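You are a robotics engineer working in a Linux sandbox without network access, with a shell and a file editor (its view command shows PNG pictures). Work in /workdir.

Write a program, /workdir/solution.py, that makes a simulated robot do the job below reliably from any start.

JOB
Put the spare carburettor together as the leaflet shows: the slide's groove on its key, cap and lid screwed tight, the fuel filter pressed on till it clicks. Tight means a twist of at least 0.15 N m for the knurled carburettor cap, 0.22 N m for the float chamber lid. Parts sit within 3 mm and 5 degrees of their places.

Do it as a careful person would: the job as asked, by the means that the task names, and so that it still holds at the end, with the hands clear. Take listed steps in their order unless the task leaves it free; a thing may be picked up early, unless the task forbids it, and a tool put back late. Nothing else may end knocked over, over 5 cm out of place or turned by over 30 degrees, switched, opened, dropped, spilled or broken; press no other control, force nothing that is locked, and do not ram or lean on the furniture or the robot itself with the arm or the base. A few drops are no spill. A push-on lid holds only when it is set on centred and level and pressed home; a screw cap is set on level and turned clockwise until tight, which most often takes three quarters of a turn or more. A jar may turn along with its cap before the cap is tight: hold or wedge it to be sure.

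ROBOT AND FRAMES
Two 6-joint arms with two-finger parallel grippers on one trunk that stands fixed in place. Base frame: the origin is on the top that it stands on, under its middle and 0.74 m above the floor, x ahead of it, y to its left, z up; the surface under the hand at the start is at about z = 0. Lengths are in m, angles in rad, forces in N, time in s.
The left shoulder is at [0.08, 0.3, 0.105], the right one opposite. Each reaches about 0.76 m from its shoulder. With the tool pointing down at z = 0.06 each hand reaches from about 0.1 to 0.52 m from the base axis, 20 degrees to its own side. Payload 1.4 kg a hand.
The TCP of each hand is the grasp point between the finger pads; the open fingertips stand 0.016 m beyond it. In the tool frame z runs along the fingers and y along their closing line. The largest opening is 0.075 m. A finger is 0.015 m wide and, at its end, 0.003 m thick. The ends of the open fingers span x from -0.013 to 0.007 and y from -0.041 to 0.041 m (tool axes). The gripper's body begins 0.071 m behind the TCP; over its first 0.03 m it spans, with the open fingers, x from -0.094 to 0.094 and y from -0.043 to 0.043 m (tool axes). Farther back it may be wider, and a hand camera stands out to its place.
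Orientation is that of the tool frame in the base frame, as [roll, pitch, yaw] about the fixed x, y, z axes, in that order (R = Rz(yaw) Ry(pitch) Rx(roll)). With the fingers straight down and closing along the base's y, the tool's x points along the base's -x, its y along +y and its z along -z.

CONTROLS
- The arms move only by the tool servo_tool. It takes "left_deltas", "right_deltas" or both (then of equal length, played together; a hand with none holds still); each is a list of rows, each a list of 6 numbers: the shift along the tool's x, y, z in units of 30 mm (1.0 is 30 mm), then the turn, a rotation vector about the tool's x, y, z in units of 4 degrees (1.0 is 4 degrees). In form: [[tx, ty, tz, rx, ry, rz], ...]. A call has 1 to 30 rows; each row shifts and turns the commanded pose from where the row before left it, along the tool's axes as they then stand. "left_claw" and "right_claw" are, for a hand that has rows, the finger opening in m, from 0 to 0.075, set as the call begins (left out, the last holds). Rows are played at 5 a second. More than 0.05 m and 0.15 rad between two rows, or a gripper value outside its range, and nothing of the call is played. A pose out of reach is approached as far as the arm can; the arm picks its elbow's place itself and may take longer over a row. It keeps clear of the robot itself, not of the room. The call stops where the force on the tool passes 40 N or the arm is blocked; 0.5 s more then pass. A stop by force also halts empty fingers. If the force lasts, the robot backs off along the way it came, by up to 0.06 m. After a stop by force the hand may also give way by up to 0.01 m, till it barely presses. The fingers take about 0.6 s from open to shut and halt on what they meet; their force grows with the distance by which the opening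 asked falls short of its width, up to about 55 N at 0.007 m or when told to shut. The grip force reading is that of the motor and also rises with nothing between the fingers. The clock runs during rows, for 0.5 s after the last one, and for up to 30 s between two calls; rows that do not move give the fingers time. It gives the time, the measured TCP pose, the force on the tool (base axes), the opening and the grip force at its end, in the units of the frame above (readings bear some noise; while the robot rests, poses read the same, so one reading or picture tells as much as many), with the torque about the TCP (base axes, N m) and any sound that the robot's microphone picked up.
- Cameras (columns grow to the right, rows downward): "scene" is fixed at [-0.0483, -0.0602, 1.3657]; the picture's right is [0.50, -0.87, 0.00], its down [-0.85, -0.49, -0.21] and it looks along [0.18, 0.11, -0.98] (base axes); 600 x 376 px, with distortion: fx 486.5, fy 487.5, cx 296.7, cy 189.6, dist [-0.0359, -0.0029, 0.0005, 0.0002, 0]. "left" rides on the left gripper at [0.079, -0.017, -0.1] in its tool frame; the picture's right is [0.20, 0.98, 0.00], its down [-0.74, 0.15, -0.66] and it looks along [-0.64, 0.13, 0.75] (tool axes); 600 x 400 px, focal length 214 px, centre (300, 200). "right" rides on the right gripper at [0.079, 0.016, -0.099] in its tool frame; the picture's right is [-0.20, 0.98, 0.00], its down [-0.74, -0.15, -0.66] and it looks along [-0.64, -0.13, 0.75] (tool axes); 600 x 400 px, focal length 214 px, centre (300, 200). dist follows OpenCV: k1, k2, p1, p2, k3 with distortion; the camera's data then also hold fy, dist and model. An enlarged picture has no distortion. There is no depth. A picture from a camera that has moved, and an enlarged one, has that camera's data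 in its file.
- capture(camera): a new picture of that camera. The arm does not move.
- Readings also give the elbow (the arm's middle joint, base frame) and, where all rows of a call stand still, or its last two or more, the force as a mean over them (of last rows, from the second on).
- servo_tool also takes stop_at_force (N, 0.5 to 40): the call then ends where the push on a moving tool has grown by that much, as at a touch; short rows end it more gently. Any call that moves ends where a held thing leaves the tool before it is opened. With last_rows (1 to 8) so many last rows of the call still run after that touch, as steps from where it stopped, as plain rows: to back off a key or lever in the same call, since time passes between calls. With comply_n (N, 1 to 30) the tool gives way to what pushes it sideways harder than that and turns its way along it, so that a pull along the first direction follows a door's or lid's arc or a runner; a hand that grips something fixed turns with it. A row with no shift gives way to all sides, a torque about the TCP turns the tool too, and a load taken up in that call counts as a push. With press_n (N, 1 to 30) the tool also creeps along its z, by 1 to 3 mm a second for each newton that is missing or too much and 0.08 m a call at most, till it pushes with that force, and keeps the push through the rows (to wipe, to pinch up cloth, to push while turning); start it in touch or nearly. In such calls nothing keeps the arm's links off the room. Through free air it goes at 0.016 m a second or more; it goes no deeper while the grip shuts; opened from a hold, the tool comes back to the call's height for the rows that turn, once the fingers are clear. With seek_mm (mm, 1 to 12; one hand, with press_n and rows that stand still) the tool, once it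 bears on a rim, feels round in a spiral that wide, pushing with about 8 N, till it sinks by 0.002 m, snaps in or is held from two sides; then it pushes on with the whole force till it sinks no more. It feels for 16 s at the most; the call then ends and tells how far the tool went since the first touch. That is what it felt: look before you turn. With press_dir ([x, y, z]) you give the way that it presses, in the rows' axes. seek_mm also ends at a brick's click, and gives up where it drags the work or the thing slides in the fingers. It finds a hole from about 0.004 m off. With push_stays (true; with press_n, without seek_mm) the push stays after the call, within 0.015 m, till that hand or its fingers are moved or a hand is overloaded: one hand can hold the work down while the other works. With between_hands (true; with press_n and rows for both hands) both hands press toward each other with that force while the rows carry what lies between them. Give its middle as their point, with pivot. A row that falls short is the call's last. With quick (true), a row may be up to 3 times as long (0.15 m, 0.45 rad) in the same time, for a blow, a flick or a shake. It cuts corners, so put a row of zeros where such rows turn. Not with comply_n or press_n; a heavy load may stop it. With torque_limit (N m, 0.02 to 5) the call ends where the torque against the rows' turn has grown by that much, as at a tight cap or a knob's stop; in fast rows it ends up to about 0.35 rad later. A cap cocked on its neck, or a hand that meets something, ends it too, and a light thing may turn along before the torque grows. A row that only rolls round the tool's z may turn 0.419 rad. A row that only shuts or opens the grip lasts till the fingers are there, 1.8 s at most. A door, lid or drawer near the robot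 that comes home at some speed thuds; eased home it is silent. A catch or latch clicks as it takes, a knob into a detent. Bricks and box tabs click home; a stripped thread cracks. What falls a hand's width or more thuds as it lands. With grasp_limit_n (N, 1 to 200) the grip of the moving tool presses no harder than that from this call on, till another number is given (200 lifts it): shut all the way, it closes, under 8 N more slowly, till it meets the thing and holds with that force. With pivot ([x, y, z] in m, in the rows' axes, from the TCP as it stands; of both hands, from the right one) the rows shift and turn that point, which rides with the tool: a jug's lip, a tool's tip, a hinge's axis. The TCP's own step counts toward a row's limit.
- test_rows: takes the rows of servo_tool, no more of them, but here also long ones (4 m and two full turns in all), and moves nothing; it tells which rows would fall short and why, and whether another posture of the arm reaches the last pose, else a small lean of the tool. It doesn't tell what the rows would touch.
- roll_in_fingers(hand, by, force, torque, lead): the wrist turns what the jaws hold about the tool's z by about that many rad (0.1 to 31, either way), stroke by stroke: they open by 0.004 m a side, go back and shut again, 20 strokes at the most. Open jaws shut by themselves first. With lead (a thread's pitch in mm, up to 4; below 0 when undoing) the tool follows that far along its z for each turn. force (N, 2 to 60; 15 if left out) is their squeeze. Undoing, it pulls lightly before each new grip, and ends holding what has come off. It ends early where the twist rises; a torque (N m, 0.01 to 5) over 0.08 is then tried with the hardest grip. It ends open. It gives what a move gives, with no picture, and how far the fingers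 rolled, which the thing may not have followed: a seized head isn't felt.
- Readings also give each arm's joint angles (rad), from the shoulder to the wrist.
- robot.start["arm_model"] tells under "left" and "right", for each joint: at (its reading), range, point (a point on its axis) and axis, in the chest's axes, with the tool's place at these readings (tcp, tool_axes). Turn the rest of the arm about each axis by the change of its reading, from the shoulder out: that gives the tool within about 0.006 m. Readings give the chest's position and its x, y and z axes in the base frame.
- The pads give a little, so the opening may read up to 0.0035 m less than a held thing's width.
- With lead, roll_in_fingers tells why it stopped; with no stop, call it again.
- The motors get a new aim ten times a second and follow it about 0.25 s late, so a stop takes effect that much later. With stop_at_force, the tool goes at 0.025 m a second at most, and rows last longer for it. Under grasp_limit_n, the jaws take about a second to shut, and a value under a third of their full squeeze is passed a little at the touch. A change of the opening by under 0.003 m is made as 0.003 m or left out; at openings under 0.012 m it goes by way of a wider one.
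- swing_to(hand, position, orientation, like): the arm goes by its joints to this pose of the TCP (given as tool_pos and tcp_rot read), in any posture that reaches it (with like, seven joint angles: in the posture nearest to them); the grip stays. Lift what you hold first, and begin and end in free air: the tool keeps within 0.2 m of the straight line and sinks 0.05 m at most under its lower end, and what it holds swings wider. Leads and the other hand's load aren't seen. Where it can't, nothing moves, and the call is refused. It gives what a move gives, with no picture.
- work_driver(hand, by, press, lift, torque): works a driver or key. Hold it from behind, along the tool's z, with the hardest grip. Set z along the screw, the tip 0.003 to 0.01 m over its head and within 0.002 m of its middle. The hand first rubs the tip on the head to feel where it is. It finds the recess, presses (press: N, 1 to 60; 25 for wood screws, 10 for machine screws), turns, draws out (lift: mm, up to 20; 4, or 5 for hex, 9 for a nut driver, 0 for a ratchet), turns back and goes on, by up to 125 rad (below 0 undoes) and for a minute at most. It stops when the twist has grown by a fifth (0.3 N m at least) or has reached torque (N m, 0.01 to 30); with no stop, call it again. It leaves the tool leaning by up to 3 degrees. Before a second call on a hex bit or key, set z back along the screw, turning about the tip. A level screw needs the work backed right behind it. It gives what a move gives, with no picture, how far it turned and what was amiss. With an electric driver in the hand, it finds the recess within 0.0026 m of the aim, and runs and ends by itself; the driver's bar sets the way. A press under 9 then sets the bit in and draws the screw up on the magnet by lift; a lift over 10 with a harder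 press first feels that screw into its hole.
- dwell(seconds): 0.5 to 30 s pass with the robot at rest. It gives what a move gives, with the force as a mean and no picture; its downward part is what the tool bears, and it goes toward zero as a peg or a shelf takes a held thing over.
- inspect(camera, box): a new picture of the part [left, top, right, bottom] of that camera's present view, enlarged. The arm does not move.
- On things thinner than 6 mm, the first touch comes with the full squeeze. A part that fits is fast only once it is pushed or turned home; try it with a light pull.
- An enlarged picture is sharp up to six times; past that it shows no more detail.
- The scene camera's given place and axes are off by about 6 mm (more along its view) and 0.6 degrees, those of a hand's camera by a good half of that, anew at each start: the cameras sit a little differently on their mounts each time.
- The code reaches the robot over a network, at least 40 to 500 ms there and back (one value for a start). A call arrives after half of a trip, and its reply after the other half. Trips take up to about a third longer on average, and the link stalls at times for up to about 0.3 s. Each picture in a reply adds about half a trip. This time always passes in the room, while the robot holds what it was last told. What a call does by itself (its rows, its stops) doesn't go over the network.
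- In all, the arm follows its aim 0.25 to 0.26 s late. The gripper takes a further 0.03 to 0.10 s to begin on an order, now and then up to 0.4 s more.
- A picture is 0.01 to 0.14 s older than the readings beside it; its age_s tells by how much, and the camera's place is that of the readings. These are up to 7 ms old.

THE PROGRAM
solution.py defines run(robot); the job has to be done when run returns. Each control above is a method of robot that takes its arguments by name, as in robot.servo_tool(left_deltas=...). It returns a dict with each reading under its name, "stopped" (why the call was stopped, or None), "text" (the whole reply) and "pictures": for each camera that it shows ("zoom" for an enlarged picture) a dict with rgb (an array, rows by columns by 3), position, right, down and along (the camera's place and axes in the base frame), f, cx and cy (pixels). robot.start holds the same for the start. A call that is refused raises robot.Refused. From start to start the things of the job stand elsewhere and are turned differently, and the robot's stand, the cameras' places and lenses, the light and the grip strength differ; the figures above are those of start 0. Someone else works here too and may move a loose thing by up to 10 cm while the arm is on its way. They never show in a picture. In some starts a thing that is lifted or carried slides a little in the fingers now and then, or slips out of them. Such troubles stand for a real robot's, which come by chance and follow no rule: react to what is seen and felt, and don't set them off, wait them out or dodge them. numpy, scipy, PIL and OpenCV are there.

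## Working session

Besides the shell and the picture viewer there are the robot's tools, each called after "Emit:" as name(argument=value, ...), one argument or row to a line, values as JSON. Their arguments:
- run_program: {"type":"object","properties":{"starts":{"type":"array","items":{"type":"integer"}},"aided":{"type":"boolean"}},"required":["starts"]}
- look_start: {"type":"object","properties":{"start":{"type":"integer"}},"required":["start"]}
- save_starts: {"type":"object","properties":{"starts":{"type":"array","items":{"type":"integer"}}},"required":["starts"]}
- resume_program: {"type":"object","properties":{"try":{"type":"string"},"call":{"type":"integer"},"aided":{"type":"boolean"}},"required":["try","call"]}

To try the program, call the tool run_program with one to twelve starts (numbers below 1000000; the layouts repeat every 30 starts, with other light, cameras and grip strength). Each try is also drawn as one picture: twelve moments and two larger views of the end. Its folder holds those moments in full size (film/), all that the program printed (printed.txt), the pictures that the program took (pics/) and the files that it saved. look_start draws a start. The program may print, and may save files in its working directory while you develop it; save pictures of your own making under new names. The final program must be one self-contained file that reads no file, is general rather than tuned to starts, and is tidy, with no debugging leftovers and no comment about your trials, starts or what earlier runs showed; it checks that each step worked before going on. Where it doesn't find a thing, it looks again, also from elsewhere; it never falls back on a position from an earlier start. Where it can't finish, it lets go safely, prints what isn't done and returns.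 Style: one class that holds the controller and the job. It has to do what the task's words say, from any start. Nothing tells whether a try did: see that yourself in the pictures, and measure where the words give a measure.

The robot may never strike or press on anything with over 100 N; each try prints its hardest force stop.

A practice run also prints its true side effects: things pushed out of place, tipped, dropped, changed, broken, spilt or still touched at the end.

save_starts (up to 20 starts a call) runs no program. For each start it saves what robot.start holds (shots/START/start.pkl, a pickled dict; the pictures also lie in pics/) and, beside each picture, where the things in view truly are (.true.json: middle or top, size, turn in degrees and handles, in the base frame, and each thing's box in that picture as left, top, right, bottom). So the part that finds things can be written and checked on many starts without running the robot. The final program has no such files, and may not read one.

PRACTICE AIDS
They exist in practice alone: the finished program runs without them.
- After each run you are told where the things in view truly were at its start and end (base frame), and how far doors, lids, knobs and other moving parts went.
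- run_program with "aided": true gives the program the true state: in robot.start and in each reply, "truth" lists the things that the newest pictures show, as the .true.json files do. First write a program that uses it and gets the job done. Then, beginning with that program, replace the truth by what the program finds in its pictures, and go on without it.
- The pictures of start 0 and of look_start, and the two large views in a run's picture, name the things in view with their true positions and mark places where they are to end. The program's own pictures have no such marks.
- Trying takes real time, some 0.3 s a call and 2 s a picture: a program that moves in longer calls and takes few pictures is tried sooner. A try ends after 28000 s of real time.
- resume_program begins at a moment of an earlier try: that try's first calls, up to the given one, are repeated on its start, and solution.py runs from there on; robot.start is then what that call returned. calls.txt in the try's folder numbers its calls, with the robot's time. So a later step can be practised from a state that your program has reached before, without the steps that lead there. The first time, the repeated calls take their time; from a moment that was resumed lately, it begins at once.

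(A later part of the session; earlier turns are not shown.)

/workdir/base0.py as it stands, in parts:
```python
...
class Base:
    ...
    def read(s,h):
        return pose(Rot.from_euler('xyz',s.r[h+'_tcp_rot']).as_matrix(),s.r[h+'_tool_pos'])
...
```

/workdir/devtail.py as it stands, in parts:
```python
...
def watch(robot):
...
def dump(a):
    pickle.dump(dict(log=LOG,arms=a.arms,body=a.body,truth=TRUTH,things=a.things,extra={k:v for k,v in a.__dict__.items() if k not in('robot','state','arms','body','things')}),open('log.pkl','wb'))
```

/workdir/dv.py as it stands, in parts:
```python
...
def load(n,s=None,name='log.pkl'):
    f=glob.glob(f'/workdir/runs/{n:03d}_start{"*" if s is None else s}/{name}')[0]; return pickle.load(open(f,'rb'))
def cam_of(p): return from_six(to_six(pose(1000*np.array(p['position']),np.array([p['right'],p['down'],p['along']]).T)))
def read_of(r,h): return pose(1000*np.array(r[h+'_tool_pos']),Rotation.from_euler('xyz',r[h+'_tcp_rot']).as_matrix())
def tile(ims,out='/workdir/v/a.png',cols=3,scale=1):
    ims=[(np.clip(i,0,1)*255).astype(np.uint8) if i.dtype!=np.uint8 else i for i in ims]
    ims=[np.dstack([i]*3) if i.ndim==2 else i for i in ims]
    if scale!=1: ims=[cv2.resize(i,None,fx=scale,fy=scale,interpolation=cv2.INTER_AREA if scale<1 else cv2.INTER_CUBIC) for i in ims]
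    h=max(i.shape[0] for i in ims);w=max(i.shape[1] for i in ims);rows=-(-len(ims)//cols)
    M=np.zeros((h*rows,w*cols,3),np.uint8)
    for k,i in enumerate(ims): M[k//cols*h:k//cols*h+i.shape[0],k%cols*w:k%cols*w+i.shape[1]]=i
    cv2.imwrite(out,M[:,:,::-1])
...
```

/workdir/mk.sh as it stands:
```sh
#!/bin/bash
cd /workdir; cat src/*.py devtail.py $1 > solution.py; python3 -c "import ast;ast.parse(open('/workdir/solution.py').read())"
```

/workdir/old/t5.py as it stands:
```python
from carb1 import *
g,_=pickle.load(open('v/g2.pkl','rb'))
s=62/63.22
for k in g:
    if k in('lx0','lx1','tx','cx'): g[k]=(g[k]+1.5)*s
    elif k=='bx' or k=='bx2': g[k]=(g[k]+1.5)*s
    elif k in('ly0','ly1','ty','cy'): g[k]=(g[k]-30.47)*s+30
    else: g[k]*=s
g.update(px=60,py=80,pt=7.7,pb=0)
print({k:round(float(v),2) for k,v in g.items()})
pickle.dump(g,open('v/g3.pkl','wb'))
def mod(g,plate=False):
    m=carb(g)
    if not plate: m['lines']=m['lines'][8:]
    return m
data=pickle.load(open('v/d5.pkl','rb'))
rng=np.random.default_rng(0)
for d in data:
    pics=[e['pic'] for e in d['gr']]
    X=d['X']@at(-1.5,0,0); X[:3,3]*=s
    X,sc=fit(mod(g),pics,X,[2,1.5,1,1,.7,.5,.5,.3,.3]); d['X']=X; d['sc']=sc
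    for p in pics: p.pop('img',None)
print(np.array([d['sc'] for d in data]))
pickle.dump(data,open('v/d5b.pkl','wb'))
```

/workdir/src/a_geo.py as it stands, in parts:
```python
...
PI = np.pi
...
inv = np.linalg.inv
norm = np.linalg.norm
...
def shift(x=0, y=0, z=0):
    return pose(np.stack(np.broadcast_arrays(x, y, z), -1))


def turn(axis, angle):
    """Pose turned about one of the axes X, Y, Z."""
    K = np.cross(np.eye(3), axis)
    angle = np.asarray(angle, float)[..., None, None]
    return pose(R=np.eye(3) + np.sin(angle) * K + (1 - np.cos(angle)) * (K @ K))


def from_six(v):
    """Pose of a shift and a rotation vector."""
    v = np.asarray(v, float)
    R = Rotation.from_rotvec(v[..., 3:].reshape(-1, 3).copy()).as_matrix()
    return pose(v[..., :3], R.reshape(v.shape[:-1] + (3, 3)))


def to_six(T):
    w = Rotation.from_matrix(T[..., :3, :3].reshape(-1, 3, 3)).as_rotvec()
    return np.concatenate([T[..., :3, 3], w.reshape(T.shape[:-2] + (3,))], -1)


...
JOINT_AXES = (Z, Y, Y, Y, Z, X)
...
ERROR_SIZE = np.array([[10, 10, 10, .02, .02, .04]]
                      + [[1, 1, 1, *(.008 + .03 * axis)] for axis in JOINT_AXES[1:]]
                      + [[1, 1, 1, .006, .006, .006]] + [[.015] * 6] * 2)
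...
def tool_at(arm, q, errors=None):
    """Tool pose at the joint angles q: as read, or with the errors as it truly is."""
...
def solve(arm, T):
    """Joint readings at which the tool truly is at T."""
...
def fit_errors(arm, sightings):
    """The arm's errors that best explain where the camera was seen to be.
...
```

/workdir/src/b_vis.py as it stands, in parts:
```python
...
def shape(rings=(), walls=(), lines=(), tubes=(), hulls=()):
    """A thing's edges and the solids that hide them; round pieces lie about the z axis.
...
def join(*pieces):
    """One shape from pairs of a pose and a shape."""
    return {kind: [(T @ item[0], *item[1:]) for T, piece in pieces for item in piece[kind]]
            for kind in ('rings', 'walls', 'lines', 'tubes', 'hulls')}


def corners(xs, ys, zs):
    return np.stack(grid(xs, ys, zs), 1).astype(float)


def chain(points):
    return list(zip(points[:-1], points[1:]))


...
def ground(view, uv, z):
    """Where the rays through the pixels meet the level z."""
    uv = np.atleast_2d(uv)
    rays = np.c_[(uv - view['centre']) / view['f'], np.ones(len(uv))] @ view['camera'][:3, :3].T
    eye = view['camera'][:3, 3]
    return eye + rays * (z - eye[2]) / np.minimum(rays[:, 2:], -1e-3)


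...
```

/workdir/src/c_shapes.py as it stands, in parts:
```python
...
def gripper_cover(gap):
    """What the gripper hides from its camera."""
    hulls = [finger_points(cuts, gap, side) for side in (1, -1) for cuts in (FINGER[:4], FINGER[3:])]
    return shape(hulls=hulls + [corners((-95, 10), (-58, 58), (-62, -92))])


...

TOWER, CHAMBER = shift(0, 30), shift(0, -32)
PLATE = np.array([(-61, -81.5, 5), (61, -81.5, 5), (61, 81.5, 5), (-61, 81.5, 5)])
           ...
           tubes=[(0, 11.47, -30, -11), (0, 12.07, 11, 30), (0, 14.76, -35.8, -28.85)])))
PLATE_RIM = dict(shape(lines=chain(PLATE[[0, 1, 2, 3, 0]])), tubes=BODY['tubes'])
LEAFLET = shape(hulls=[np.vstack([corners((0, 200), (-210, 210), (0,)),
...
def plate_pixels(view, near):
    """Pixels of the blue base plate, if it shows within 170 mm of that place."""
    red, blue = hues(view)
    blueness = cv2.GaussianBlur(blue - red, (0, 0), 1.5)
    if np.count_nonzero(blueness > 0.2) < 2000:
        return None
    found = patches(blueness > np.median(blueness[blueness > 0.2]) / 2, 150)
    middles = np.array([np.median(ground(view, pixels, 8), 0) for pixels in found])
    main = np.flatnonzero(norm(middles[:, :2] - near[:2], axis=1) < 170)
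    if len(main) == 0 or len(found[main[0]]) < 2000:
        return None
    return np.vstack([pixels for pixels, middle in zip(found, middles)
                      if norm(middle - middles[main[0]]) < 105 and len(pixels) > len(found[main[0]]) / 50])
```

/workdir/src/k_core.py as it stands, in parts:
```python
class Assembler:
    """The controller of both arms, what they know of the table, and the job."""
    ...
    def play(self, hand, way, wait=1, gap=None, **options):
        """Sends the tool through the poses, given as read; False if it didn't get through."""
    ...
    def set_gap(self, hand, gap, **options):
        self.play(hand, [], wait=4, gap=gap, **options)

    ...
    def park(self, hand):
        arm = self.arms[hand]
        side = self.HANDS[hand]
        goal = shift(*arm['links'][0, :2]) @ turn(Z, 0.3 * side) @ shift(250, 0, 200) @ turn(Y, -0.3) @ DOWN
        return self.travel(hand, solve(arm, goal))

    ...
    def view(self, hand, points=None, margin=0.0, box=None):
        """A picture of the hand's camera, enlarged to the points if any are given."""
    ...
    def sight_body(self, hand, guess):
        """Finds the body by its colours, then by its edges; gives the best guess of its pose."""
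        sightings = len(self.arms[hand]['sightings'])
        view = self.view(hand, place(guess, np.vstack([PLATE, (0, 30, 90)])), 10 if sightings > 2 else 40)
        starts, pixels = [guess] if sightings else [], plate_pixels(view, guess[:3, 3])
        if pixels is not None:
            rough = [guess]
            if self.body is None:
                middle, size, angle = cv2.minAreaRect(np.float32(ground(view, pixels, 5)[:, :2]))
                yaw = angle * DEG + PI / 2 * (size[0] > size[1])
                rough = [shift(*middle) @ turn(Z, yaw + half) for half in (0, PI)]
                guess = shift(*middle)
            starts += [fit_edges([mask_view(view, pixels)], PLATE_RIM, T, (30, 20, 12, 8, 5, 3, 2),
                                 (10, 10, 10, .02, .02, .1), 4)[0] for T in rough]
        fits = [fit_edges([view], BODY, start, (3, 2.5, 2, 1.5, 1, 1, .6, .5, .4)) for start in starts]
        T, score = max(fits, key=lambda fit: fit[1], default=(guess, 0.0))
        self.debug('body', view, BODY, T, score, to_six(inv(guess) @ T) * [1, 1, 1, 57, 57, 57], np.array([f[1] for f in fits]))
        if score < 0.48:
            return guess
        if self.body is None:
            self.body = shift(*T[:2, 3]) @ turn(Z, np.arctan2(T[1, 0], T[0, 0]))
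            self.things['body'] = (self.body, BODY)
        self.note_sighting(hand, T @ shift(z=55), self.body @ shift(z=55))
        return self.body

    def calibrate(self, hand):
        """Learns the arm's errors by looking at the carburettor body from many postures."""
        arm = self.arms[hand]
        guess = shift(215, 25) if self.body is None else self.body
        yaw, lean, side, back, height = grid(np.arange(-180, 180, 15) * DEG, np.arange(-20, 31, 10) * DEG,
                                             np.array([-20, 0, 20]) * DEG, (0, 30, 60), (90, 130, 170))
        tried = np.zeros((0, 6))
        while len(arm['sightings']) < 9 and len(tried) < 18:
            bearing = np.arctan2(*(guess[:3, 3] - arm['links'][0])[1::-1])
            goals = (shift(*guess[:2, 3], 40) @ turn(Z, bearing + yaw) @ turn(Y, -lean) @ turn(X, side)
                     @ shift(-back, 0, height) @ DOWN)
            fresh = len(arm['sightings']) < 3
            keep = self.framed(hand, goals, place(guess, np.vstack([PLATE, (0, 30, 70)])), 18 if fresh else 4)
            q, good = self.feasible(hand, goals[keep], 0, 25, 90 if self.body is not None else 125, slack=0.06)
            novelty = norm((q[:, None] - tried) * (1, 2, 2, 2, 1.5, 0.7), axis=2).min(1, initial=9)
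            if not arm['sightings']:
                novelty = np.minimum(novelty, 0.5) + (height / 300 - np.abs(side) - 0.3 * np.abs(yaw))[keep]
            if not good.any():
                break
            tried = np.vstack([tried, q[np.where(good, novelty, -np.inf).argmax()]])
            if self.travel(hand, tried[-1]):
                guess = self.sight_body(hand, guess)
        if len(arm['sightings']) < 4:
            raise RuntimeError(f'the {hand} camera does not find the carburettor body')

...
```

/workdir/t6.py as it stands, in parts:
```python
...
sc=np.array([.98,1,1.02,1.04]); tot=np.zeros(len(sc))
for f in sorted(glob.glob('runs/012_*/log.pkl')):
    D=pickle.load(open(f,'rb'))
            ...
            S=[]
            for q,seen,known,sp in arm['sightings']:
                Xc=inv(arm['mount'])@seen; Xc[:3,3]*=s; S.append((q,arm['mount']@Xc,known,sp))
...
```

```bash
cd /workdir && cat > t10.py <<'E'
from dv import *
# linearised study of error models on all logged sightings
data=[]
for f in sorted(glob.glob('runs/012_*/log.pkl')):
    D=pickle.load(open(f,'rb'))
    for h,arm in D['arms'].items():
        q,seen,known,sp=(np.array(p) for p in zip(*arm['sightings'])); known=shift(z=4.3)@known
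        E0=arm['errors'].copy(); E0[0,2]+=4.3
        res=lambda E,dq=0,seen=seen:(to_six(inv(known)@tool_at(arm,q+dq,E)@seen)/sp).ravel()
        r=res(E0); A=np.array([(res(E0+.01*e.reshape(E0.shape)*ERROR_SIZE)-r)/.01 for e in np.eye(E0.size)]).T
        y=A@(E0/ERROR_SIZE).ravel()-r
        Jq=[(res(E0,1e-4*e)-r)/1e-4 for e in np.eye(6)]
        Xc=inv(arm['mount'])@seen; Xc[:,:3,3]*=1.001; Js=(res(E0,0,arm['mount']@Xc)-r)/.001
        data.append(dict(A=A*1,y=y,Jq=Jq,q=q,Js=Js,h=h))
pickle.dump(data,open('v/lin.pkl','wb'))
rep=lambda v:np.repeat(v,6)
def extra(d,kind):
    q=d['q']; a1,a2,a3=q[:,1],q[:,1]+q[:,2],q[:,1:4].sum(1); J=d['Jq']; out={}
    if 's' in kind: out['scale']=d['Js']
    if 'g' in kind:
        out.update(s1=J[1]*rep(np.cos(a1)),s2=J[1]*rep(np.cos(a2)),s3=J[1]*rep(np.cos(a3)),e2=J[2]*rep(np.cos(a2)),e3=J[2]*rep(np.cos(a3)),w3=J[3]*rep(np.cos(a3)),
          w4=J[4]*rep(np.sin(a3)*np.sin(q[:,4])))
    if 'k' in kind: out.update({'k%d'%i:J[i]*rep(q[:,i]) for i in range(6)})
    return out
def run(kind,w=np.ones(54),noise=1):
    H=0;b=0;c=0;ld=0
    for d in data:
        B=extra(d,kind); names=list(B); B=np.array(list(B.values())).reshape(-1,len(d['y'])).T
        A=d['A']*w; C=A@A.T+noise**2*np.eye(len(A)); Ci=inv(C); H=H+B.T@Ci@B; b=b+B.T@Ci@d['y']; c+=d['y']@Ci@d['y']; ld+=np.linalg.slogdet(C)[1]
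    if names:
        x=np.linalg.solve(H,b); c-=b@x; print(kind,'chi %.0f nll %.0f'%(c,c+ld),' '.join('%s=%.3f(%.3f)'%z for z in zip(names,x,np.sqrt(np.diag(inv(H))))))
    else: print(kind,'chi %.0f nll %.0f'%(c,c+ld))
print(sum(len(d['y']) for d in data))
for k in('','s','g','gs','k','ks','gks'): run(k)
E
python3 t10.py
```

```text
864
 chi 568 nll 2111
s chi 423 nll 1967 scale=-0.025(0.002)
g chi 543 nll 2087 s1=0.006(0.006) s2=0.014(0.010) s3=-0.007(0.008) e2=-0.006(0.011) e3=0.018(0.007) w3=0.001(0.007) w4=-0.013(0.005)
gs chi 412 nll 1955 scale=-0.025(0.002) s1=0.003(0.006) s2=-0.010(0.011) s3=0.012(0.008) e2=0.015(0.011) e3=-0.004(0.008) w3=0.012(0.007) w4=-0.009(0.005)
k chi 561 nll 2105 k0=0.002(0.004) k1=0.002(0.004) k2=-0.000(0.004) k3=-0.007(0.004) k4=-0.008(0.005) k5=-0.000(0.002)
ks chi 405 nll 1948 scale=-0.027(0.002) k0=-0.005(0.004) k1=-0.006(0.004) k2=-0.010(0.004) k3=-0.014(0.004) k4=-0.007(0.005) k5=0.000(0.002)
gks chi 380 nll 1924 scale=-0.030(0.002) s1=0.020(0.017) s2=-0.045(0.023) s3=-0.000(0.009) e2=0.062(0.015) e3=0.005(0.008) w3=0.008(0.007) w4=-0.020(0.022) k0=-0.006(0.004) k1=-0.029(0.015) k2=-0.026(0.006) k3=-0.014(0.005) k4=0.008(0.021) k5=0.000(0.002)
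```

```bash
cd /workdir && python3 - <<'E'
import re
s=open('src/c_shapes.py').read()
i=s.index('TOWER, CHAMBER ='); j=s.index('PLATE_RIM =')
k=.976; o=6.2
r=lambda v:round(v*k,2); z=lambda v:round(v*k+o,2)
print([ (v,r(v)) for v in (30,32,13.95,10.27,14.19,20.52,18.44,25.57,21.52,1.3,14.76,35.8,28.85,11.47,12.07,57.6,44.2,42.1)])
print([ (v,z(v)) for v in (87.75,86.92,66.06,65,57.5,25.26,55.4,56.23,8.7,80,38,50,70,84,32,55,40,60,30)])
new='''TOWER, CHAMBER = shift(0, 29.3), shift(0, -31.25)
PLATE = np.array([(-59.5, -79.5, 11), (59.5, -79.5, 11), (59.5, 79.5, 11), (-59.5, 79.5, 11)])
LABEL = np.array([(x, y, 14.7) for x, y in ((-56.2, -41.1), (-43.15, -41.1), (-43.15, 41.1), (-56.2, 41.1))])
BODY = join(
    (shift(), shape(lines=chain(LABEL[[0, 1, 2, 3, 0]]),
                    hulls=[corners((26, 34), (9, 51), (14, 84)), corners((-6, 5), (-14, 18), (43, 55)),
                           corners((-59, 59), (-79, 79), (0, 14))])),
    (TOWER, shape(rings=[(13.62, 91.85, -1), (10.02, 91.03, 0)], walls=[(13.85, 74.5, 13.85, 88)],
                  tubes=[(10.02, 13.85, 35, 91.85)])),
    (CHAMBER, shape(rings=[(20.03, 70.67, -1), (18.0, 69.64, 0), (24.96, 62.32, 0), (21.0, 30.85, 1)],
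                    walls=[(21.0, 37.5, 21.0, 60), (1.27, 45, 1.27, 65)],
                    tubes=[(18.0, 21.0, 30.85, 69.6), (18.0, 20.0, 65, 70.6), (18.0, 24.96, 60.3, 62.3)])),
    (shift(0, 29.3, 61.08) @ turn(Y, PI / 2),
     shape(rings=[(14.41, -34.94, 0), (14.41, -28.16, 0)],
           walls=[(11.2, -25.5, 11.2, -13.5), (11.78, 13.5, 11.78, 26.5), (14.41, -33, 14.41, -28.5)],
           tubes=[(0, 11.2, -29, -11), (0, 11.78, 11, 29), (0, 14.41, -34.94, -28.16)])))
'''
s=s[:i]+new+s[j:]
s=s.replace("ground(view, pixels, 8)","ground(view, pixels, 14)")
open('src/c_shapes.py','w').write(s)
s=open('src/k_core.py').read()
s=s.replace("ground(view, pixels, 5)","ground(view, pixels, 11)").replace("(0, 30, 90)","(0, 30, 94)").replace("(0, 30, 70)","(0, 30, 75)").replace("z=55","z=60")
open('src/k_core.py','w').write(s)
E
cat > t11.py <<'E'
from dv import *
k=.976
for f in sorted(glob.glob('runs/012_*/log.pkl')):
    if not os.path.exists(f+'.orig'): os.rename(f,f+'.orig')
    D=pickle.load(open(f+'.orig','rb')); old={h:dict(a) for h,a in D['arms'].items()}
    for h,arm in D['arms'].items():
        S=[]
        for q,seen,known,sp in arm['sightings']:
            Xc=inv(arm['mount'])@seen; Xc[:3,3]*=k; S.append((q,arm['mount']@Xc,D['body']@shift(z=55*k+6.2),sp))
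        arm['sightings']=S; arm['errors']=fit_errors(arm,S); print(f[5:17],h,arm['errors'][0]*[1,1,1,57,57,57])
    for e in D['log']:
        if e['tag']=='body': continue
        v=e['view']; h=min(old,key=lambda h:norm((e['tools'][h]@old[h]['mount']-v['camera'])[:3,3]))
        T=tool_at(D['arms'][h],solve(old[h],e['tools'][h]),D['arms'][h]['errors']); v['camera']=T@old[h]['mount']; v['cover']=join((T,gripper_cover(e['gaps'][h]))); e['hand']=h; e['tools'][h]=T
    pickle.dump(D,open(f,'wb'))
E
python3 t11.py; python3 t5.py slide cap lid float filter washer spring needle 2>&1 | grep -v '^[0-9]'
```

```text
[(30, 29.28), (32, 31.23), (13.95, 13.62), (10.27, 10.02), (14.19, 13.85), (20.52, 20.03), (18.44, 18.0), (25.57, 24.96), (21.52, 21.0), (1.3, 1.27), (14.76, 14.41), (35.8, 34.94), (28.85, 28.16), (11.47, 11.19), (12.07, 11.78), (57.6, 56.22), (44.2, 43.14), (42.1, 41.09)]
[(87.75, 91.84), (86.92, 91.03), (66.06, 70.67), (65, 69.64), (57.5, 62.32), (25.26, 30.85), (55.4, 60.27), (56.23, 61.08), (8.7, 14.69), (80, 84.28), (38, 43.29), (50, 55.0), (70, 74.52), (84, 88.18), (32, 37.43), (55, 59.88), (40, 45.24), (60, 64.76), (30, 35.48)]
012_start0/l left [ 18.73 -18.01  -3.61   0.21  -0.17   0.3 ]
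012_start0/l right [ 20.15 -16.18  -0.84   0.18  -0.73   0.76]
012_start1/l left [ 1.31  5.71 -5.13  0.26 -0.4  -0.06]
012_start1/l right [-11.69   7.05  -0.9   -0.45  -1.26   0.66]
012_start13/ left [-16.01 -42.64  -1.1    0.16  -0.82   3.55]
012_start13/ right [ 35.71 -33.59  -1.41  -0.01  -0.74   4.89]
012_start14/ left [ 0.94 -0.36  0.97  0.12 -0.8   0.34]
012_start14/ right [ 1.54 -2.24  0.45  0.06 -0.9  -0.53]
012_start19/ left [16.7   7.39 -3.23  0.1  -0.75 -1.82]
012_start19/ right [-15.75  10.27  -2.9   -0.3   -1.33  -1.78]
012_start2/l left [  1.49 -28.05   0.2    0.76  -0.55   0.55]
012_start2/l right [ -3.33 -21.86   0.52   0.11  -1.14   1.37]
012_start3/l left [ 22.5  -18.12  -2.68   0.28  -0.93  -0.86]
012_start3/l right [  8.42 -17.34   0.23  -0.28  -0.86  -0.7 ]
012_start9/l left [-20.81  10.59  -4.06  -0.29  -0.64  -1.06]
012_start9/l right [-27.59   9.3   -2.41  -0.51  -0.97  -0.3 ]
score 0.62 ro=9.58(0.03) ri=6.66(0.02) zi=34.08(0.03) rb=9.73(0.04) zb=1.38(0.20) rw=9.69(0.03) gw=1.55(0.02) gd=7.50(0.05)
dz,tilt [-0.01  0.11 -0.17] [1.1 0.6 0.5]
cap [0.44 0.41 0.49 0.51 0.54 0.5  0.53 0.51 0.55 0.51 0.52 0.46 0.68 0.64 0.43 0.45 0.54 0.46 0.52 0.54 0.57 0.52 0.57] 2.315450429916382
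score 0.53 rt=16.41(0.03) zt=14.37(0.03) ro=17.08(0.03) zo=13.31(0.05) rb=17.05(0.03) ra=3.52(0.01) rh=1.32(0.01) rx=5.58(0.02) zx=15.60(0.05) rw=17.24(0.03) rs=3.42(0.02)
dz,tilt [-1.69  0.22 -0.08] [1.22 0.51 0.39]
lid [0.42 0.41 0.46 0.53 0.51 0.48 0.47 0.51 0.46 0.46 0.47 0.43 0.43 0.44 0.45 0.47 0.5  0.45 0.49 0.45 0.46 0.44 0.47] 2.588219165802002
score 0.52 rt=23.97(0.04) zt=12.81(0.06) ro=24.82(0.04) zo=11.20(0.05) rb=25.04(0.04) ra=2.16(0.02) rc=2.95(0.03) zc=24.46(0.17) rx=6.10(0.01) zx=15.34(0.05) rw=25.09(0.04) rs=2.98(0.01)
dz,tilt [-0.64  0.08 -0.13] [0.49 0.38 0.31]
float [0.6  0.63 0.7  0.61 0.71 0.65 0.68 0.61 0.65 0.7  0.62 0.67 0.74 0.64 0.66 0.76 0.61 0.68 0.74 0.58 0.64 0.59] 1.8476104736328125
score 0.70 rt=14.12(0.03) zt=26.30(0.04) ro=16.05(0.03) zo=24.15(0.04) rm=16.63(0.04) zm=14.20(0.07) rb=16.04(0.04) zb=2.71(0.11) ra=4.22(0.01) rh=1.87(0.01) rs=4.69(0.01) rw=16.52(0.04)
dz,tilt [-0.05 -0.02 -0.12] [0.87 0.12 0.17]
filter [0.55 0.61 0.55 0.61 0.61 0.6  0.6  0.57 0.56 0.56 0.54 0.54 0.54 0.55 0.55] 4.621376991271973
score 0.61 rs=5.75(0.02) z1=12.29(0.03) r1=7.72(0.02) rw=9.75(0.02) z2=14.33(0.04) rr=10.49(0.02) z3=21.47(0.05) z4=24.17(0.05) z5=34.97(0.07) z6=36.93(0.07) rt=2.88(0.02) z7=47.58(0.09)
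dz,tilt [-0.01  0.12 -0.04] [1.   0.83 0.29]
washer [0.58 0.63 0.63 0.64 0.5  0.61 0.61 0.65 0.62 0.38 0.54 0.65 0.57 0.68 0.66 0.38] 0.8173019886016846
score 0.62 ro=24.72(0.06) ri=21.24(0.05)
dz,tilt [-0.51  0.01 -0.29] [0.62 0.42 0.45]
spring [0.41 0.7  0.75 0.77 0.77 0.68 0.72 0.69 0.45 0.58 0.54 0.72 0.8  0.75 0.7  0.8  0.77 0.6  0.6  0.62] 1.4070467948913574
score 0.70 r=5.61(0.03) z0=1.26(0.78) z1=25.45(0.69) rw=5.59(0.03)
dz,tilt [ 0.02  0.06 -0.19] [2.41 0.59 0.51]
needle [0.63 0.61 0.58 0.69 0.65 0.7  0.73 0.76 0.7  0.62 0.66 0.68 0.67 0.59 0.69 0.64 0.7  0.7  0.59 0.69 0.7  0.67 0.73 0.7 ] 1.1989820003509521
score 0.72 b=9.62(0.02) zt=33.50(0.04) rt=2.60(0.01) ro=3.64(0.01) zo=42.88(0.04)
dz,tilt [-0.3   0.19 -0.36] [0.59 0.39 0.29]
```

View /workdir/v/a.png

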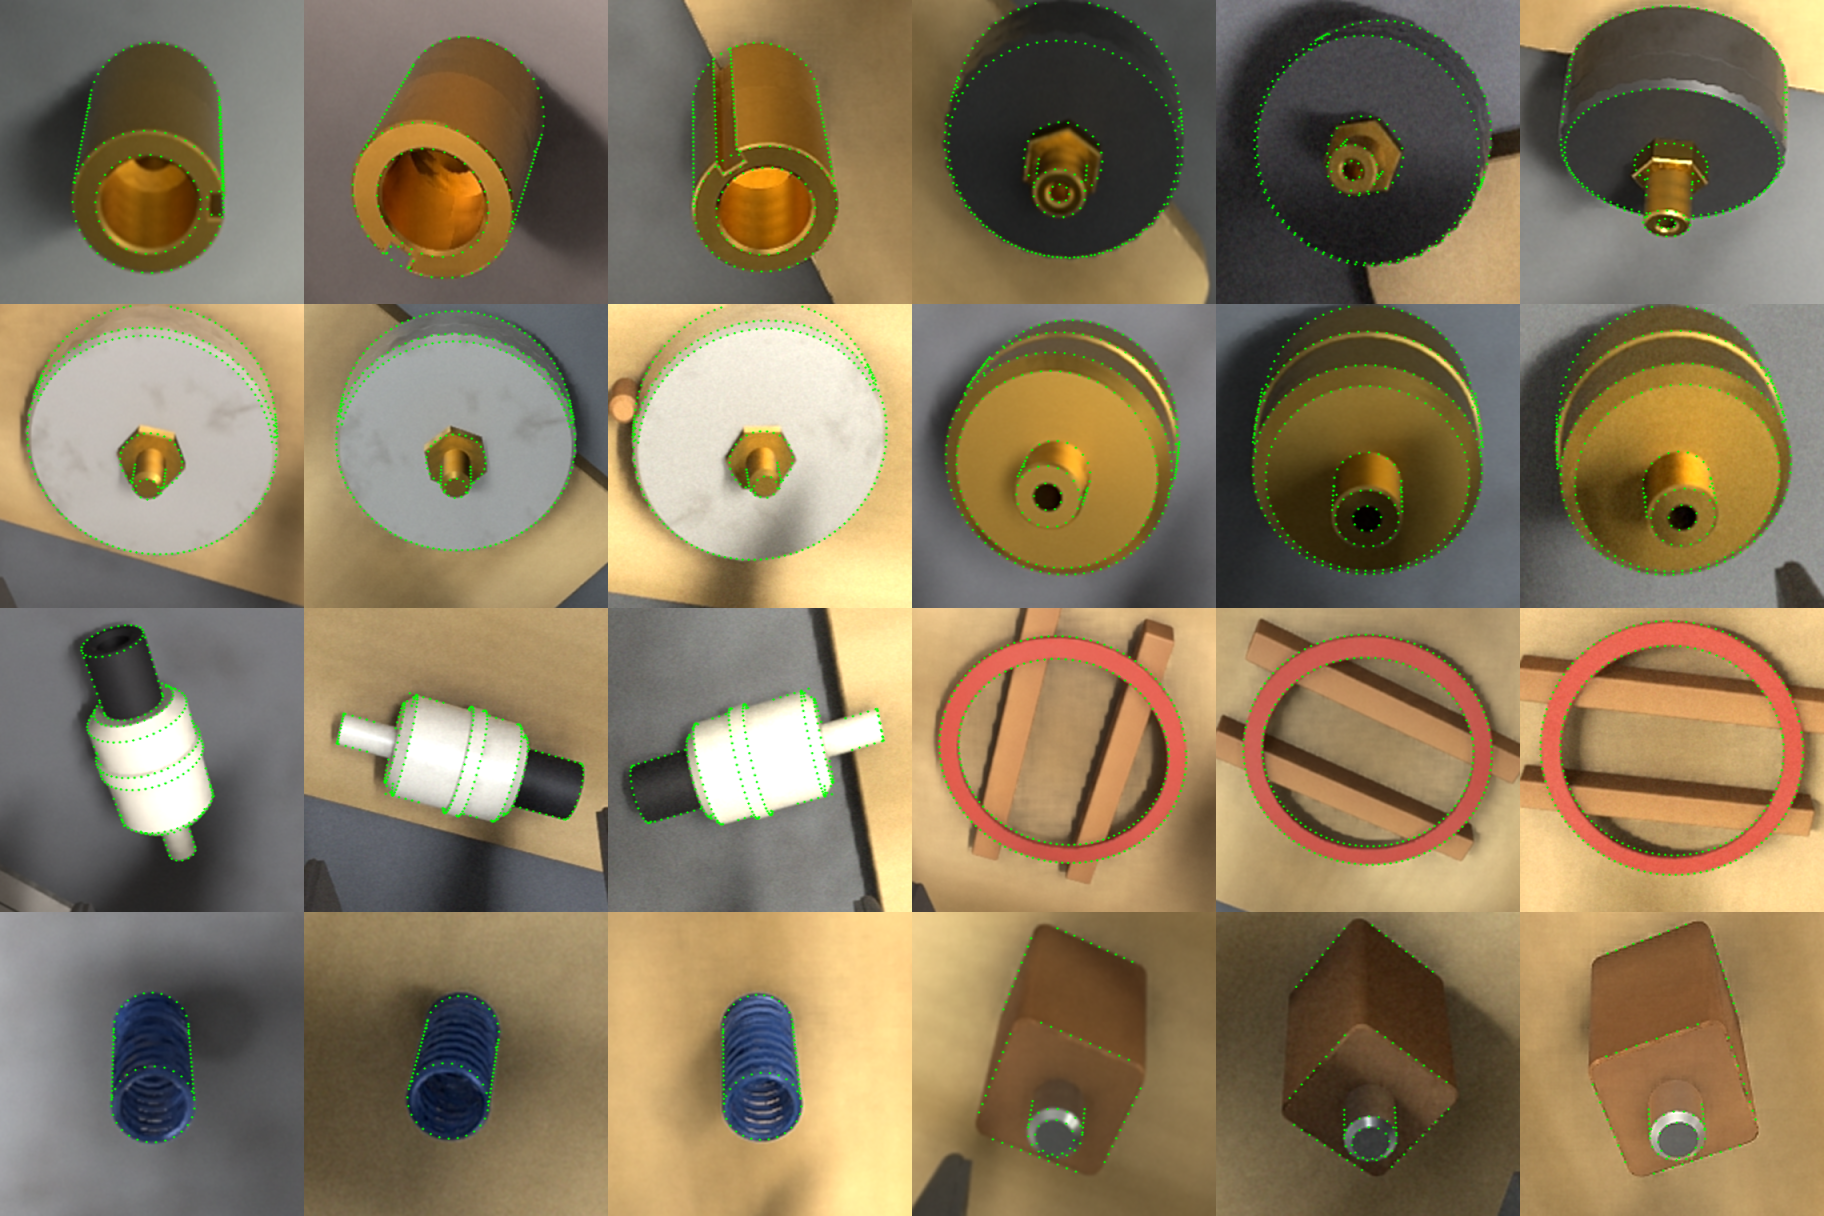

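```bash
cd /workdir && cat > t10.py <<'E'
from dv import *
data=[]
for f in sorted(glob.glob('runs/012_*/log.pkl')):
    D=pickle.load(open(f,'rb'))
    for h,arm in D['arms'].items():
        q,seen,known,sp=(np.array(p) for p in zip(*arm['sightings']))
        E0=arm['errors'].copy()
        res=lambda E,dq=0,seen=seen:(to_six(inv(known)@tool_at(arm,q+dq,E)@seen)/sp).ravel()
        r=res(E0); A=np.array([(res(E0+.01*e.reshape(E0.shape)*ERROR_SIZE)-r)/.01 for e in np.eye(E0.size)]).T
        y=A@(E0/ERROR_SIZE).ravel()-r
        Jq=[(res(E0,1e-4*e)-r)/1e-4 for e in np.eye(6)]; Js={}
        for n,m in dict(x=(1,0,0),y=(0,1,0),z=(0,0,1)).items():
            Xc=inv(arm['mount'])@seen; Xc[:,:3,3]*=1+.001*np.array(m); Js[n]=(res(E0,0,arm['mount']@Xc)-r)/.001
        for i in range(6): Js['m%d'%i]=(res(E0,0,arm['mount']@from_six(1e-4*np.eye(6)[i])@inv(arm['mount'])@seen)-r)/1e-4
        data.append(dict(A=A*1,y=y,Jq=Jq,q=q,Js=Js,h=h))
rep=lambda v:np.repeat(v,6)
def extra(d,kind):
    q=d['q']; a1,a2,a3=q[:,1],q[:,1]+q[:,2],q[:,1:4].sum(1); J=d['Jq']; out={}
    if 's' in kind: out.update({k:d['Js'][k] for k in 'xyz'})
    if 'm' in kind: out.update({k:d['Js'][k] for k in d['Js'] if k[0]=='m'})
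    if 'o' in kind: out.update({'o%d'%i:J[i] for i in (1,2,3)}); out['bz']=d['A'][:,2]/10; out['bp']=d['A'][:,4]/.02
    if 'g' in kind:
        out.update(s1=J[1]*rep(np.cos(a1)),s2=J[1]*rep(np.cos(a2)),s3=J[1]*rep(np.cos(a3)),e2=J[2]*rep(np.cos(a2)),e3=J[2]*rep(np.cos(a3)),w3=J[3]*rep(np.cos(a3)),
          w4=J[4]*rep(np.sin(a3)*np.sin(q[:,4])))
    return out
def run(kind,w=np.ones(54),noise=1):
    H=0;b=0;c=0;ld=0
    for d in data:
        B=extra(d,kind); names=list(B); B=np.array(list(B.values())).reshape(-1,len(d['y'])).T
        A=d['A']*w; C=A@A.T+noise**2*np.eye(len(A)); Ci=inv(C); H=H+B.T@Ci@B; b=b+B.T@Ci@d['y']; c+=d['y']@Ci@d['y']; ld+=np.linalg.slogdet(C)[1]
    if names:
        x=np.linalg.solve(H,b); c-=b@x; print(kind,'chi %.0f nll %.0f'%(c,c+ld),' '.join('%s=%.3f(%.3f)'%z for z in zip(names,x,np.sqrt(np.diag(inv(H))))))
    else: print(kind,'chi %.0f nll %.0f'%(c,c+ld))
for k in('','s','m','ms','o','og'): run(k)
# tune the prior sizes by likelihood
from scipy.optimize import minimize
groups=np.array([[0,0,1,2,2,3]]+[[4,4,4,*(5+ax.astype(int))] for ax in JOINT_AXES[1:]]+[[7,7,7,8,8,8]]+[[9]*6]*2).ravel()
def nll(p):
    w=np.exp(p[groups]); n=np.tile(np.repeat(np.exp(p[10:12]),3),9); t=0
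    for d in data:
        A=d['A']*w; C=A@A.T+np.diag(n[:len(A)]**2); t+=d['y']@np.linalg.solve(C,d['y'])+np.linalg.slogdet(C)[1]
    return t+(p**2).sum()*.3
o=minimize(nll,np.zeros(12)); print(o.fun,dict(zip('bxy bz brp byaw t skew joint tipt tipr sincos nt nr'.split(),np.exp(o.x).round(2))))
E
python3 t10.py
```

```text
 chi 423 nll 1963
s chi 415 nll 1955 x=0.010(0.011) y=0.012(0.005) z=0.001(0.002)
m chi 391 nll 1931 m0=1.179(1.156) m1=-0.182(0.634) m2=-1.608(0.693) m3=-0.004(0.002) m4=-0.006(0.006) m5=0.008(0.007)
ms chi 329 nll 1869 x=0.019(0.011) y=0.014(0.006) z=0.034(0.004) m0=1.185(1.156) m1=-0.558(0.701) m2=-8.127(1.081) m3=-0.004(0.002) m4=-0.006(0.006) m5=0.008(0.007)
o chi 410 nll 1951 o1=0.002(0.011) o2=0.015(0.012) o3=-0.007(0.012) bz=-1.512(2.805) bp=-0.017(0.005)
og chi 392 nll 1933 o1=-0.002(0.055) o2=0.062(0.063) o3=-0.021(0.014) bz=1.167(3.415) bp=-0.021(0.006) s1=0.007(0.006) s2=0.001(0.053) s3=0.015(0.008) e2=-0.030(0.055) e3=-0.010(0.008) w3=0.018(0.007) w4=-0.013(0.005)
1304.3757940110809 {'bxy': np.float64(1.92), 'bz': np.float64(0.19), 'brp': np.float64(0.57), 'byaw': np.float64(0.91), 't': np.float64(0.23), 'skew': np.float64(0.14), 'joint': np.float64(0.79), 'tipt': np.float64(1.12), 'tipr': np.float64(0.47), 'sincos': np.float64(0.08), 'nt': np.float64(0.91), 'nr': np.float64(0.42)}
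```

```bash
cd /workdir && cat > t12.py <<'E'
from dv import *
R=[]
for f in sorted(glob.glob('runs/012_*/log.pkl')):
    D=pickle.load(open(f,'rb')); s=int(f.split('start')[1].split('/')[0]); st=pickle.load(open(f'shots/{s}/start.pkl','rb'))
    for h,arm in D['arms'].items():
        m0=inv(read_of(st,h))@cam_of(st['pictures'][h]); d=to_six(inv(m0)@arm['mount'])*[1,1,1,57,57,57]; R.append(d); print(s,h,m0[:3,3],arm['mount'][:3,3],d)
print(np.mean(R,0),np.std(R,0))
E
python3 t12.py; grep mount runs/012_start0/out.txt; ls old
```

```text
0 left [ 79.54 -16.63 -98.4 ] [ 71.48 -15.34 -92.8 ] [-0.37  2.49  9.57  0.09 -0.16  0.12]
0 right [  78.62   15.24 -100.81] [ 75.52  15.04 -95.8 ] [ 0.45 -0.97  5.79  0.39  0.02 -0.08]
1 left [ 79.62 -16.63 -98.08] [ 76.95 -14.91 -98.04] [ 1.14  2.21  1.97  0.1   0.18 -0.13]
1 right [  78.23   15.34 -100.74] [ 79.1   14.44 -98.47] [-1.05 -1.99  1.28  0.07 -0.11 -0.18]
13 left [ 79.67 -16.07 -97.99] [ 75.13 -16.51 -99.7 ] [-1.36  4.4   1.58  0.02 -0.14 -0.01]
13 right [  79.31   15.01 -100.64] [ 76.12  14.34 -96.22] [-0.01 -0.46  5.48  0.36 -0.16  0.25]
14 left [ 78.53 -16.43 -98.14] [ 73.82 -19.54 -94.97] [-4.    0.92  5.01  0.35 -0.44 -0.21]
14 right [  79.46   17.54 -100.22] [  78.01   15.37 -103.8 ] [-1.84  3.75 -1.47  0.12  0.06  0.07]
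19 left [ 79.13 -16.83 -97.8 ] [ 76.32 -12.52 -98.04] [ 3.64  2.9   2.2   0.15 -0.12 -0.21]
19 right [  77.57   15.64 -101.12] [ 75.42  15.94 -94.13] [ 0.73 -3.04  6.61 -0.12  0.46  0.43]
2 left [ 78.26 -16.35 -97.62] [ 82.7  -15.67 -97.22] [ 1.57 -3.43 -2.46  0.13  0.04 -0.15]
2 right [  79.07   18.08 -101.06] [ 73.59  11.92 -98.35] [-4.93  3.19  6.39  0.18 -0.16  0.22]
3 left [ 78.32 -16.32 -98.09] [ 73.4  -13.89 -95.83] [ 1.39  2.52  5.19  0.11  0.02 -0.25]
3 right [  80.23   17.73 -100.37] [ 73.08  14.47 -99.04] [-1.74  4.9   6.03 -0.04  0.04  0.28]
9 left [ 78.62 -16.33 -98.23] [ 74.65 -15.4  -95.27] [ 0.1   1.12  4.91 -0.27 -0.25 -0.45]
9 right [  79.03   17.39 -100.33] [ 74.73  11.61 -94.33] [-4.8   0.11  8.05  0.15  0.01  0.17]
[-0.69  1.16  4.13  0.11 -0.04 -0.01] [2.3  2.5  3.21 0.16 0.19 0.23]
mount 0.5870410631684844 [ 7.99 -0.95 -5.71 -0.06 -0.08 -0.19]
mount 0.5953970380333441 [ 2.46  0.03 -5.54  0.04 -0.39  0.07]
carb0.py
e1.py
e2.py
e3.py
e4.py
t1.py
t2.py
t3.py
t4.py
t5.py
t6.py
t7.py
t8.py
```

```bash
cd /workdir && cat > x3.py <<'E'
def run(robot):
    a=Assembler(watch(robot)); import io,contextlib
    with contextlib.redirect_stdout(io.StringIO()):
        for h in a.HANDS: a.park(h)
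        for h in a.HANDS:
            for gap in (75,60,45,30,15,6,0):
                a.set_gap(h,gap); a.play(h,[],wait=2)
                box=(195,135,405,275) if gap>32 else (246,140,354,212)
                v=a.view(h,box=box); a.debug('finger',dict(v,camera=a.arms[h]['mount'],cover=shape()),None,None,h,a.gap(h))
    dump(a)
E
./mk.sh x3.py
```

```text
(no output)
```

Emit:
run_program(
  starts=[0,1,2,3,4,5],
  aided=true,
)

```text
start 0: the program ran to its end; ended at 55 s after 44 calls; force stops 0; side effects: none; picture: runs/013_start0/film.png
truly, at the start (base frame, m): spare carburettor middle [0.285, 0.077, 0.046], turned -90.0 degrees; throttle slide middle [0.207, 0.473, 0.017], turned -106.0 degrees; jet needle middle [0.385, 0.297, 0.033], turned -90.0 degrees; slide spring middle [0.391, 0.221, 0.005], turned -11.0 degrees; brass float middle [0.197, -0.235, 0.018], turned -164.0 degrees; red fibre washer middle [0.3, -0.233, 0.018], turned -90.0 degrees; float chamber lid middle [0.405, -0.192, 0.022], turned -144.0 degrees; fuel filter middle [0.461, -0.055, 0.01], turned -133.0 degrees; slide parts board middle [0.345, 0.342, 0.023], turned -90.0 degrees; float parts board middle [0.345, -0.188, 0.01], turned -90.0 degrees; carburettor leaflet middle [0.614, 0.039, 0.133], turned -95.0 degrees
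truly, at the end (base frame, m): spare carburettor middle [0.285, 0.077, 0.046], turned -90.0 degrees; jet needle middle [0.385, 0.297, 0.033], turned -90.0 degrees; slide spring middle [0.391, 0.221, 0.005], turned -11.0 degrees; brass float middle [0.197, -0.235, 0.018], turned -164.0 degrees; red fibre washer middle [0.3, -0.233, 0.018], turned -90.0 degrees; knurled carburettor cap middle [0.252, 0.4, 0.022], turned -18.0 degrees; float chamber lid middle [0.405, -0.192, 0.022], turned -144.0 degrees; fuel filter middle [0.461, -0.055, 0.01], turned -133.0 degrees; slide parts board middle [0.345, 0.342, 0.023], turned -90.0 degrees; float parts board middle [0.345, -0.188, 0.01], turned -90.0 degrees

start 1: the program ran to its end; ended at 50 s after 44 calls; force stops 0; side effects: none; picture: runs/013_start1/film.png
truly, at the start (base frame, m): spare carburettor middle [0.235, 0.027, 0.046], turned -90.0 degrees; throttle slide middle [0.242, 0.366, 0.026], turned -124.0 degrees; slide spring middle [0.39, 0.193, 0.013], turned 37.0 degrees; brass float middle [0.14, -0.191, 0.018], turned 129.0 degrees; red fibre washer middle [0.25, -0.283, 0.018], turned -90.0 degrees; knurled carburettor cap middle [0.335, 0.174, 0.013], turned 56.0 degrees; float chamber lid middle [0.178, -0.264, 0.018], turned -86.0 degrees; fuel filter middle [0.285, -0.097, 0.01], turned 102.0 degrees; float parts board middle [0.295, -0.238, 0.01], turned -90.0 degrees; slide parts board middle [0.244, 0.347, 0.023], turned -78.0 degrees; carburettor leaflet middle [0.517, -0.027, 0.133], turned -91.0 degrees
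truly, at the end (base frame, m): spare carburettor middle [0.235, 0.027, 0.046], turned -90.0 degrees; throttle slide middle [0.242, 0.366, 0.026], turned -124.0 degrees; slide spring middle [0.39, 0.193, 0.013], turned 37.0 degrees; brass float middle [0.14, -0.191, 0.018], turned 129.0 degrees; red fibre washer middle [0.25, -0.283, 0.018], turned -90.0 degrees; knurled carburettor cap middle [0.335, 0.174, 0.013], turned 56.0 degrees; float chamber lid middle [0.178, -0.264, 0.018], turned -86.0 degrees; fuel filter middle [0.285, -0.097, 0.01], turned 102.0 degrees; slide parts board middle [0.244, 0.347, 0.023], turned -78.0 degrees; float parts board middle [0.295, -0.238, 0.01], turned -90.0 degrees; carburettor leaflet middle [0.517, -0.027, 0.133], turned -91.0 degrees

start 2: the program ran to its end; ended at 55 s after 44 calls; force stops 0; side effects: none; picture: runs/013_start2/film.png
truly, at the start (base frame, m): spare carburettor middle [0.235, 0.027, 0.046], turned -90.0 degrees; throttle slide middle [0.437, 0.43, 0.017], turned -107.0 degrees; jet needle middle [0.335, 0.247, 0.033], turned -90.0 degrees; slide spring middle [0.321, 0.133, 0.013], turned 14.0 degrees; brass float middle [0.367, -0.114, 0.018], turned 117.0 degrees; red fibre washer middle [0.23, -0.292, 0.018], turned -92.0 degrees; knurled carburettor cap middle [0.447, 0.357, 0.013], turned 97.0 degrees; float chamber lid middle [0.225, -0.141, 0.021], turned 90.0 degrees; fuel filter middle [0.143, -0.247, 0.01], turned 68.0 degrees; slide parts board middle [0.295, 0.292, 0.023], turned -90.0 degrees; float parts board middle [0.277, -0.249, 0.01], turned -92.0 degrees; carburettor leaflet middle [0.537, 0.031, 0.133], turned -98.0 degrees
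truly, at the end (base frame, m): spare carburettor middle [0.235, 0.027, 0.046], turned -90.0 degrees; throttle slide middle [0.437, 0.43, 0.017], turned -107.0 degrees; jet needle middle [0.335, 0.247, 0.033], turned -90.0 degrees; slide spring middle [0.321, 0.133, 0.013], turned 14.0 degrees; brass float middle [0.367, -0.114, 0.018], turned 117.0 degrees; red fibre washer middle [0.23, -0.292, 0.018], turned -92.0 degrees; knurled carburettor cap middle [0.447, 0.357, 0.013], turned 97.0 degrees; float chamber lid middle [0.225, -0.141, 0.021], turned 90.0 degrees; fuel filter middle [0.143, -0.247, 0.01], turned 68.0 degrees; slide parts board middle [0.295, 0.292, 0.023], turned -90.0 degrees; float parts board middle [0.277, -0.249, 0.01], turned -92.0 degrees; carburettor leaflet middle [0.537, 0.031, 0.133], turned -98.0 degrees

start 3: the program ran to its end; ended at 52 s after 44 calls; force stops 0; side effects: none; picture: runs/013_start3/film.png
truly, at the start (base frame, m): spare carburettor middle [0.235, 0.027, 0.046], turned -90.0 degrees; throttle slide middle [0.394, 0.316, 0.01], turned -80.0 degrees; jet needle middle [0.316, 0.288, 0.033], turned -83.0 degrees; slide spring middle [0.41, 0.284, 0.013], turned -89.0 degrees; brass float middle [0.382, -0.093, 0.018], turned 59.0 degrees; red fibre washer middle [0.236, -0.274, 0.018], turned -87.0 degrees; knurled carburettor cap middle [0.376, 0.161, 0.013], turned 174.0 degrees; float chamber lid middle [0.138, -0.144, 0.013], turned 88.0 degrees; fuel filter middle [0.423, -0.255, 0.01], turned -159.0 degrees; slide parts board middle [0.271, 0.328, 0.023], turned -83.0 degrees; float parts board middle [0.279, -0.228, 0.01], turned -87.0 degrees; carburettor leaflet middle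 [0.564, 0.045, 0.133], turned -90.0 degrees
truly, at the end (base frame, m): spare carburettor middle [0.235, 0.027, 0.046], turned -90.0 degrees; throttle slide middle [0.394, 0.316, 0.01], turned -80.0 degrees; jet needle middle [0.316, 0.288, 0.033], turned -83.0 degrees; slide spring middle [0.41, 0.284, 0.013], turned -89.0 degrees; brass float middle [0.382, -0.093, 0.018], turned 59.0 degrees; red fibre washer middle [0.236, -0.274, 0.018], turned -87.0 degrees; knurled carburettor cap middle [0.376, 0.161, 0.013], turned 174.0 degrees; float chamber lid middle [0.138, -0.144, 0.013], turned 88.0 degrees; fuel filter middle [0.423, -0.255, 0.01], turned -159.0 degrees; slide parts board middle [0.271, 0.328, 0.023], turned -83.0 degrees; float parts board middle [0.279, -0.228, 0.01], turned -87.0 degrees; carburettor leaflet middle [0.564, 0.045, 0.133], turned -90.0 degrees

start 4: the program ran to its end; ended at 51 s after 44 calls; force stops 0; side effects: none; picture: runs/013_start4/film.png
truly, at the start (base frame, m): spare carburettor middle [0.285, 0.077, 0.046], turned -90.0 degrees; throttle slide middle [0.411, 0.209, 0.017], turned 27.0 degrees; jet needle middle [0.385, 0.297, 0.033], turned -90.0 degrees; slide spring middle [0.223, 0.287, 0.013], turned -99.0 degrees; brass float middle [0.266, -0.058, 0.018], turned -120.0 degrees; red fibre washer middle [0.273, -0.251, 0.018], turned -84.0 degrees; knurled carburettor cap middle [0.468, 0.38, 0.013], turned 13.0 degrees; float chamber lid middle [0.486, -0.221, 0.013], turned 141.0 degrees; fuel filter middle [0.305, -0.326, 0.01], turned 47.0 degrees; slide parts board middle [0.345, 0.342, 0.023], turned -90.0 degrees; float parts board middle [0.313, -0.202, 0.01], turned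 -84.0 degrees; carburettor leaflet middle [0.609, 0.089, 0.133], turned -95.0 degrees
truly, at the end (base frame, m): spare carburettor middle [0.285, 0.077, 0.046], turned -90.0 degrees; throttle slide middle [0.411, 0.209, 0.017], turned 27.0 degrees; jet needle middle [0.385, 0.297, 0.033], turned -90.0 degrees; slide spring middle [0.223, 0.287, 0.013], turned -99.0 degrees; brass float middle [0.266, -0.058, 0.018], turned -120.0 degrees; red fibre washer middle [0.273, -0.251, 0.018], turned -84.0 degrees; knurled carburettor cap middle [0.468, 0.38, 0.013], turned 13.0 degrees; float chamber lid middle [0.486, -0.221, 0.013], turned 141.0 degrees; fuel filter middle [0.305, -0.326, 0.01], turned 47.0 degrees; slide parts board middle [0.345, 0.342, 0.023], turned -90.0 degrees; float parts board middle [0.313, -0.202, 0.01], turned -84.0 degrees; carburettor leaflet middle [0.609, 0.089, 0.133], turned -95.0 degrees

start 5: the program ran to its end; ended at 52 s after 44 calls; force stops 0; side effects: none; picture: runs/013_start5/film.png
truly, at the start (base frame, m): spare carburettor middle [0.235, -0.023, 0.046], turned -90.0 degrees; throttle slide middle [0.436, 0.229, 0.017], turned -179.0 degrees; slide spring middle [0.278, 0.133, 0.013], turned -108.0 degrees; brass float middle [0.362, -0.291, 0.027], turned -7.0 degrees; red fibre washer middle [0.25, -0.333, 0.018], turned -90.0 degrees; knurled carburettor cap middle [0.21, 0.222, 0.022], turned 114.0 degrees; float chamber lid middle [0.155, -0.4, 0.013], turned -92.0 degrees; fuel filter middle [0.35, -0.149, 0.01], turned -64.0 degrees; float parts board middle [0.295, -0.288, 0.01], turned -90.0 degrees; slide parts board middle [0.261, 0.291, 0.023], turned -80.0 degrees; carburettor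 leaflet middle [0.576, -0.042, 0.133], turned -89.0 degrees
truly, at the end (base frame, m): spare carburettor middle [0.235, -0.023, 0.046], turned -90.0 degrees; throttle slide middle [0.436, 0.229, 0.017], turned -179.0 degrees; slide spring middle [0.278, 0.133, 0.013], turned -108.0 degrees; brass float middle [0.362, -0.291, 0.027], turned -7.0 degrees; red fibre washer middle [0.25, -0.333, 0.018], turned -90.0 degrees; knurled carburettor cap middle [0.21, 0.222, 0.022], turned 114.0 degrees; float chamber lid middle [0.155, -0.4, 0.013], turned -92.0 degrees; fuel filter middle [0.35, -0.149, 0.01], turned -64.0 degrees; float parts board middle [0.295, -0.288, 0.01], turned -90.0 degrees; slide parts board middle [0.261, 0.291, 0.023], turned -80.0 degrees; carburettor leaflet middle [0.576, -0.042, 0.133], turned -89.0 degrees
```

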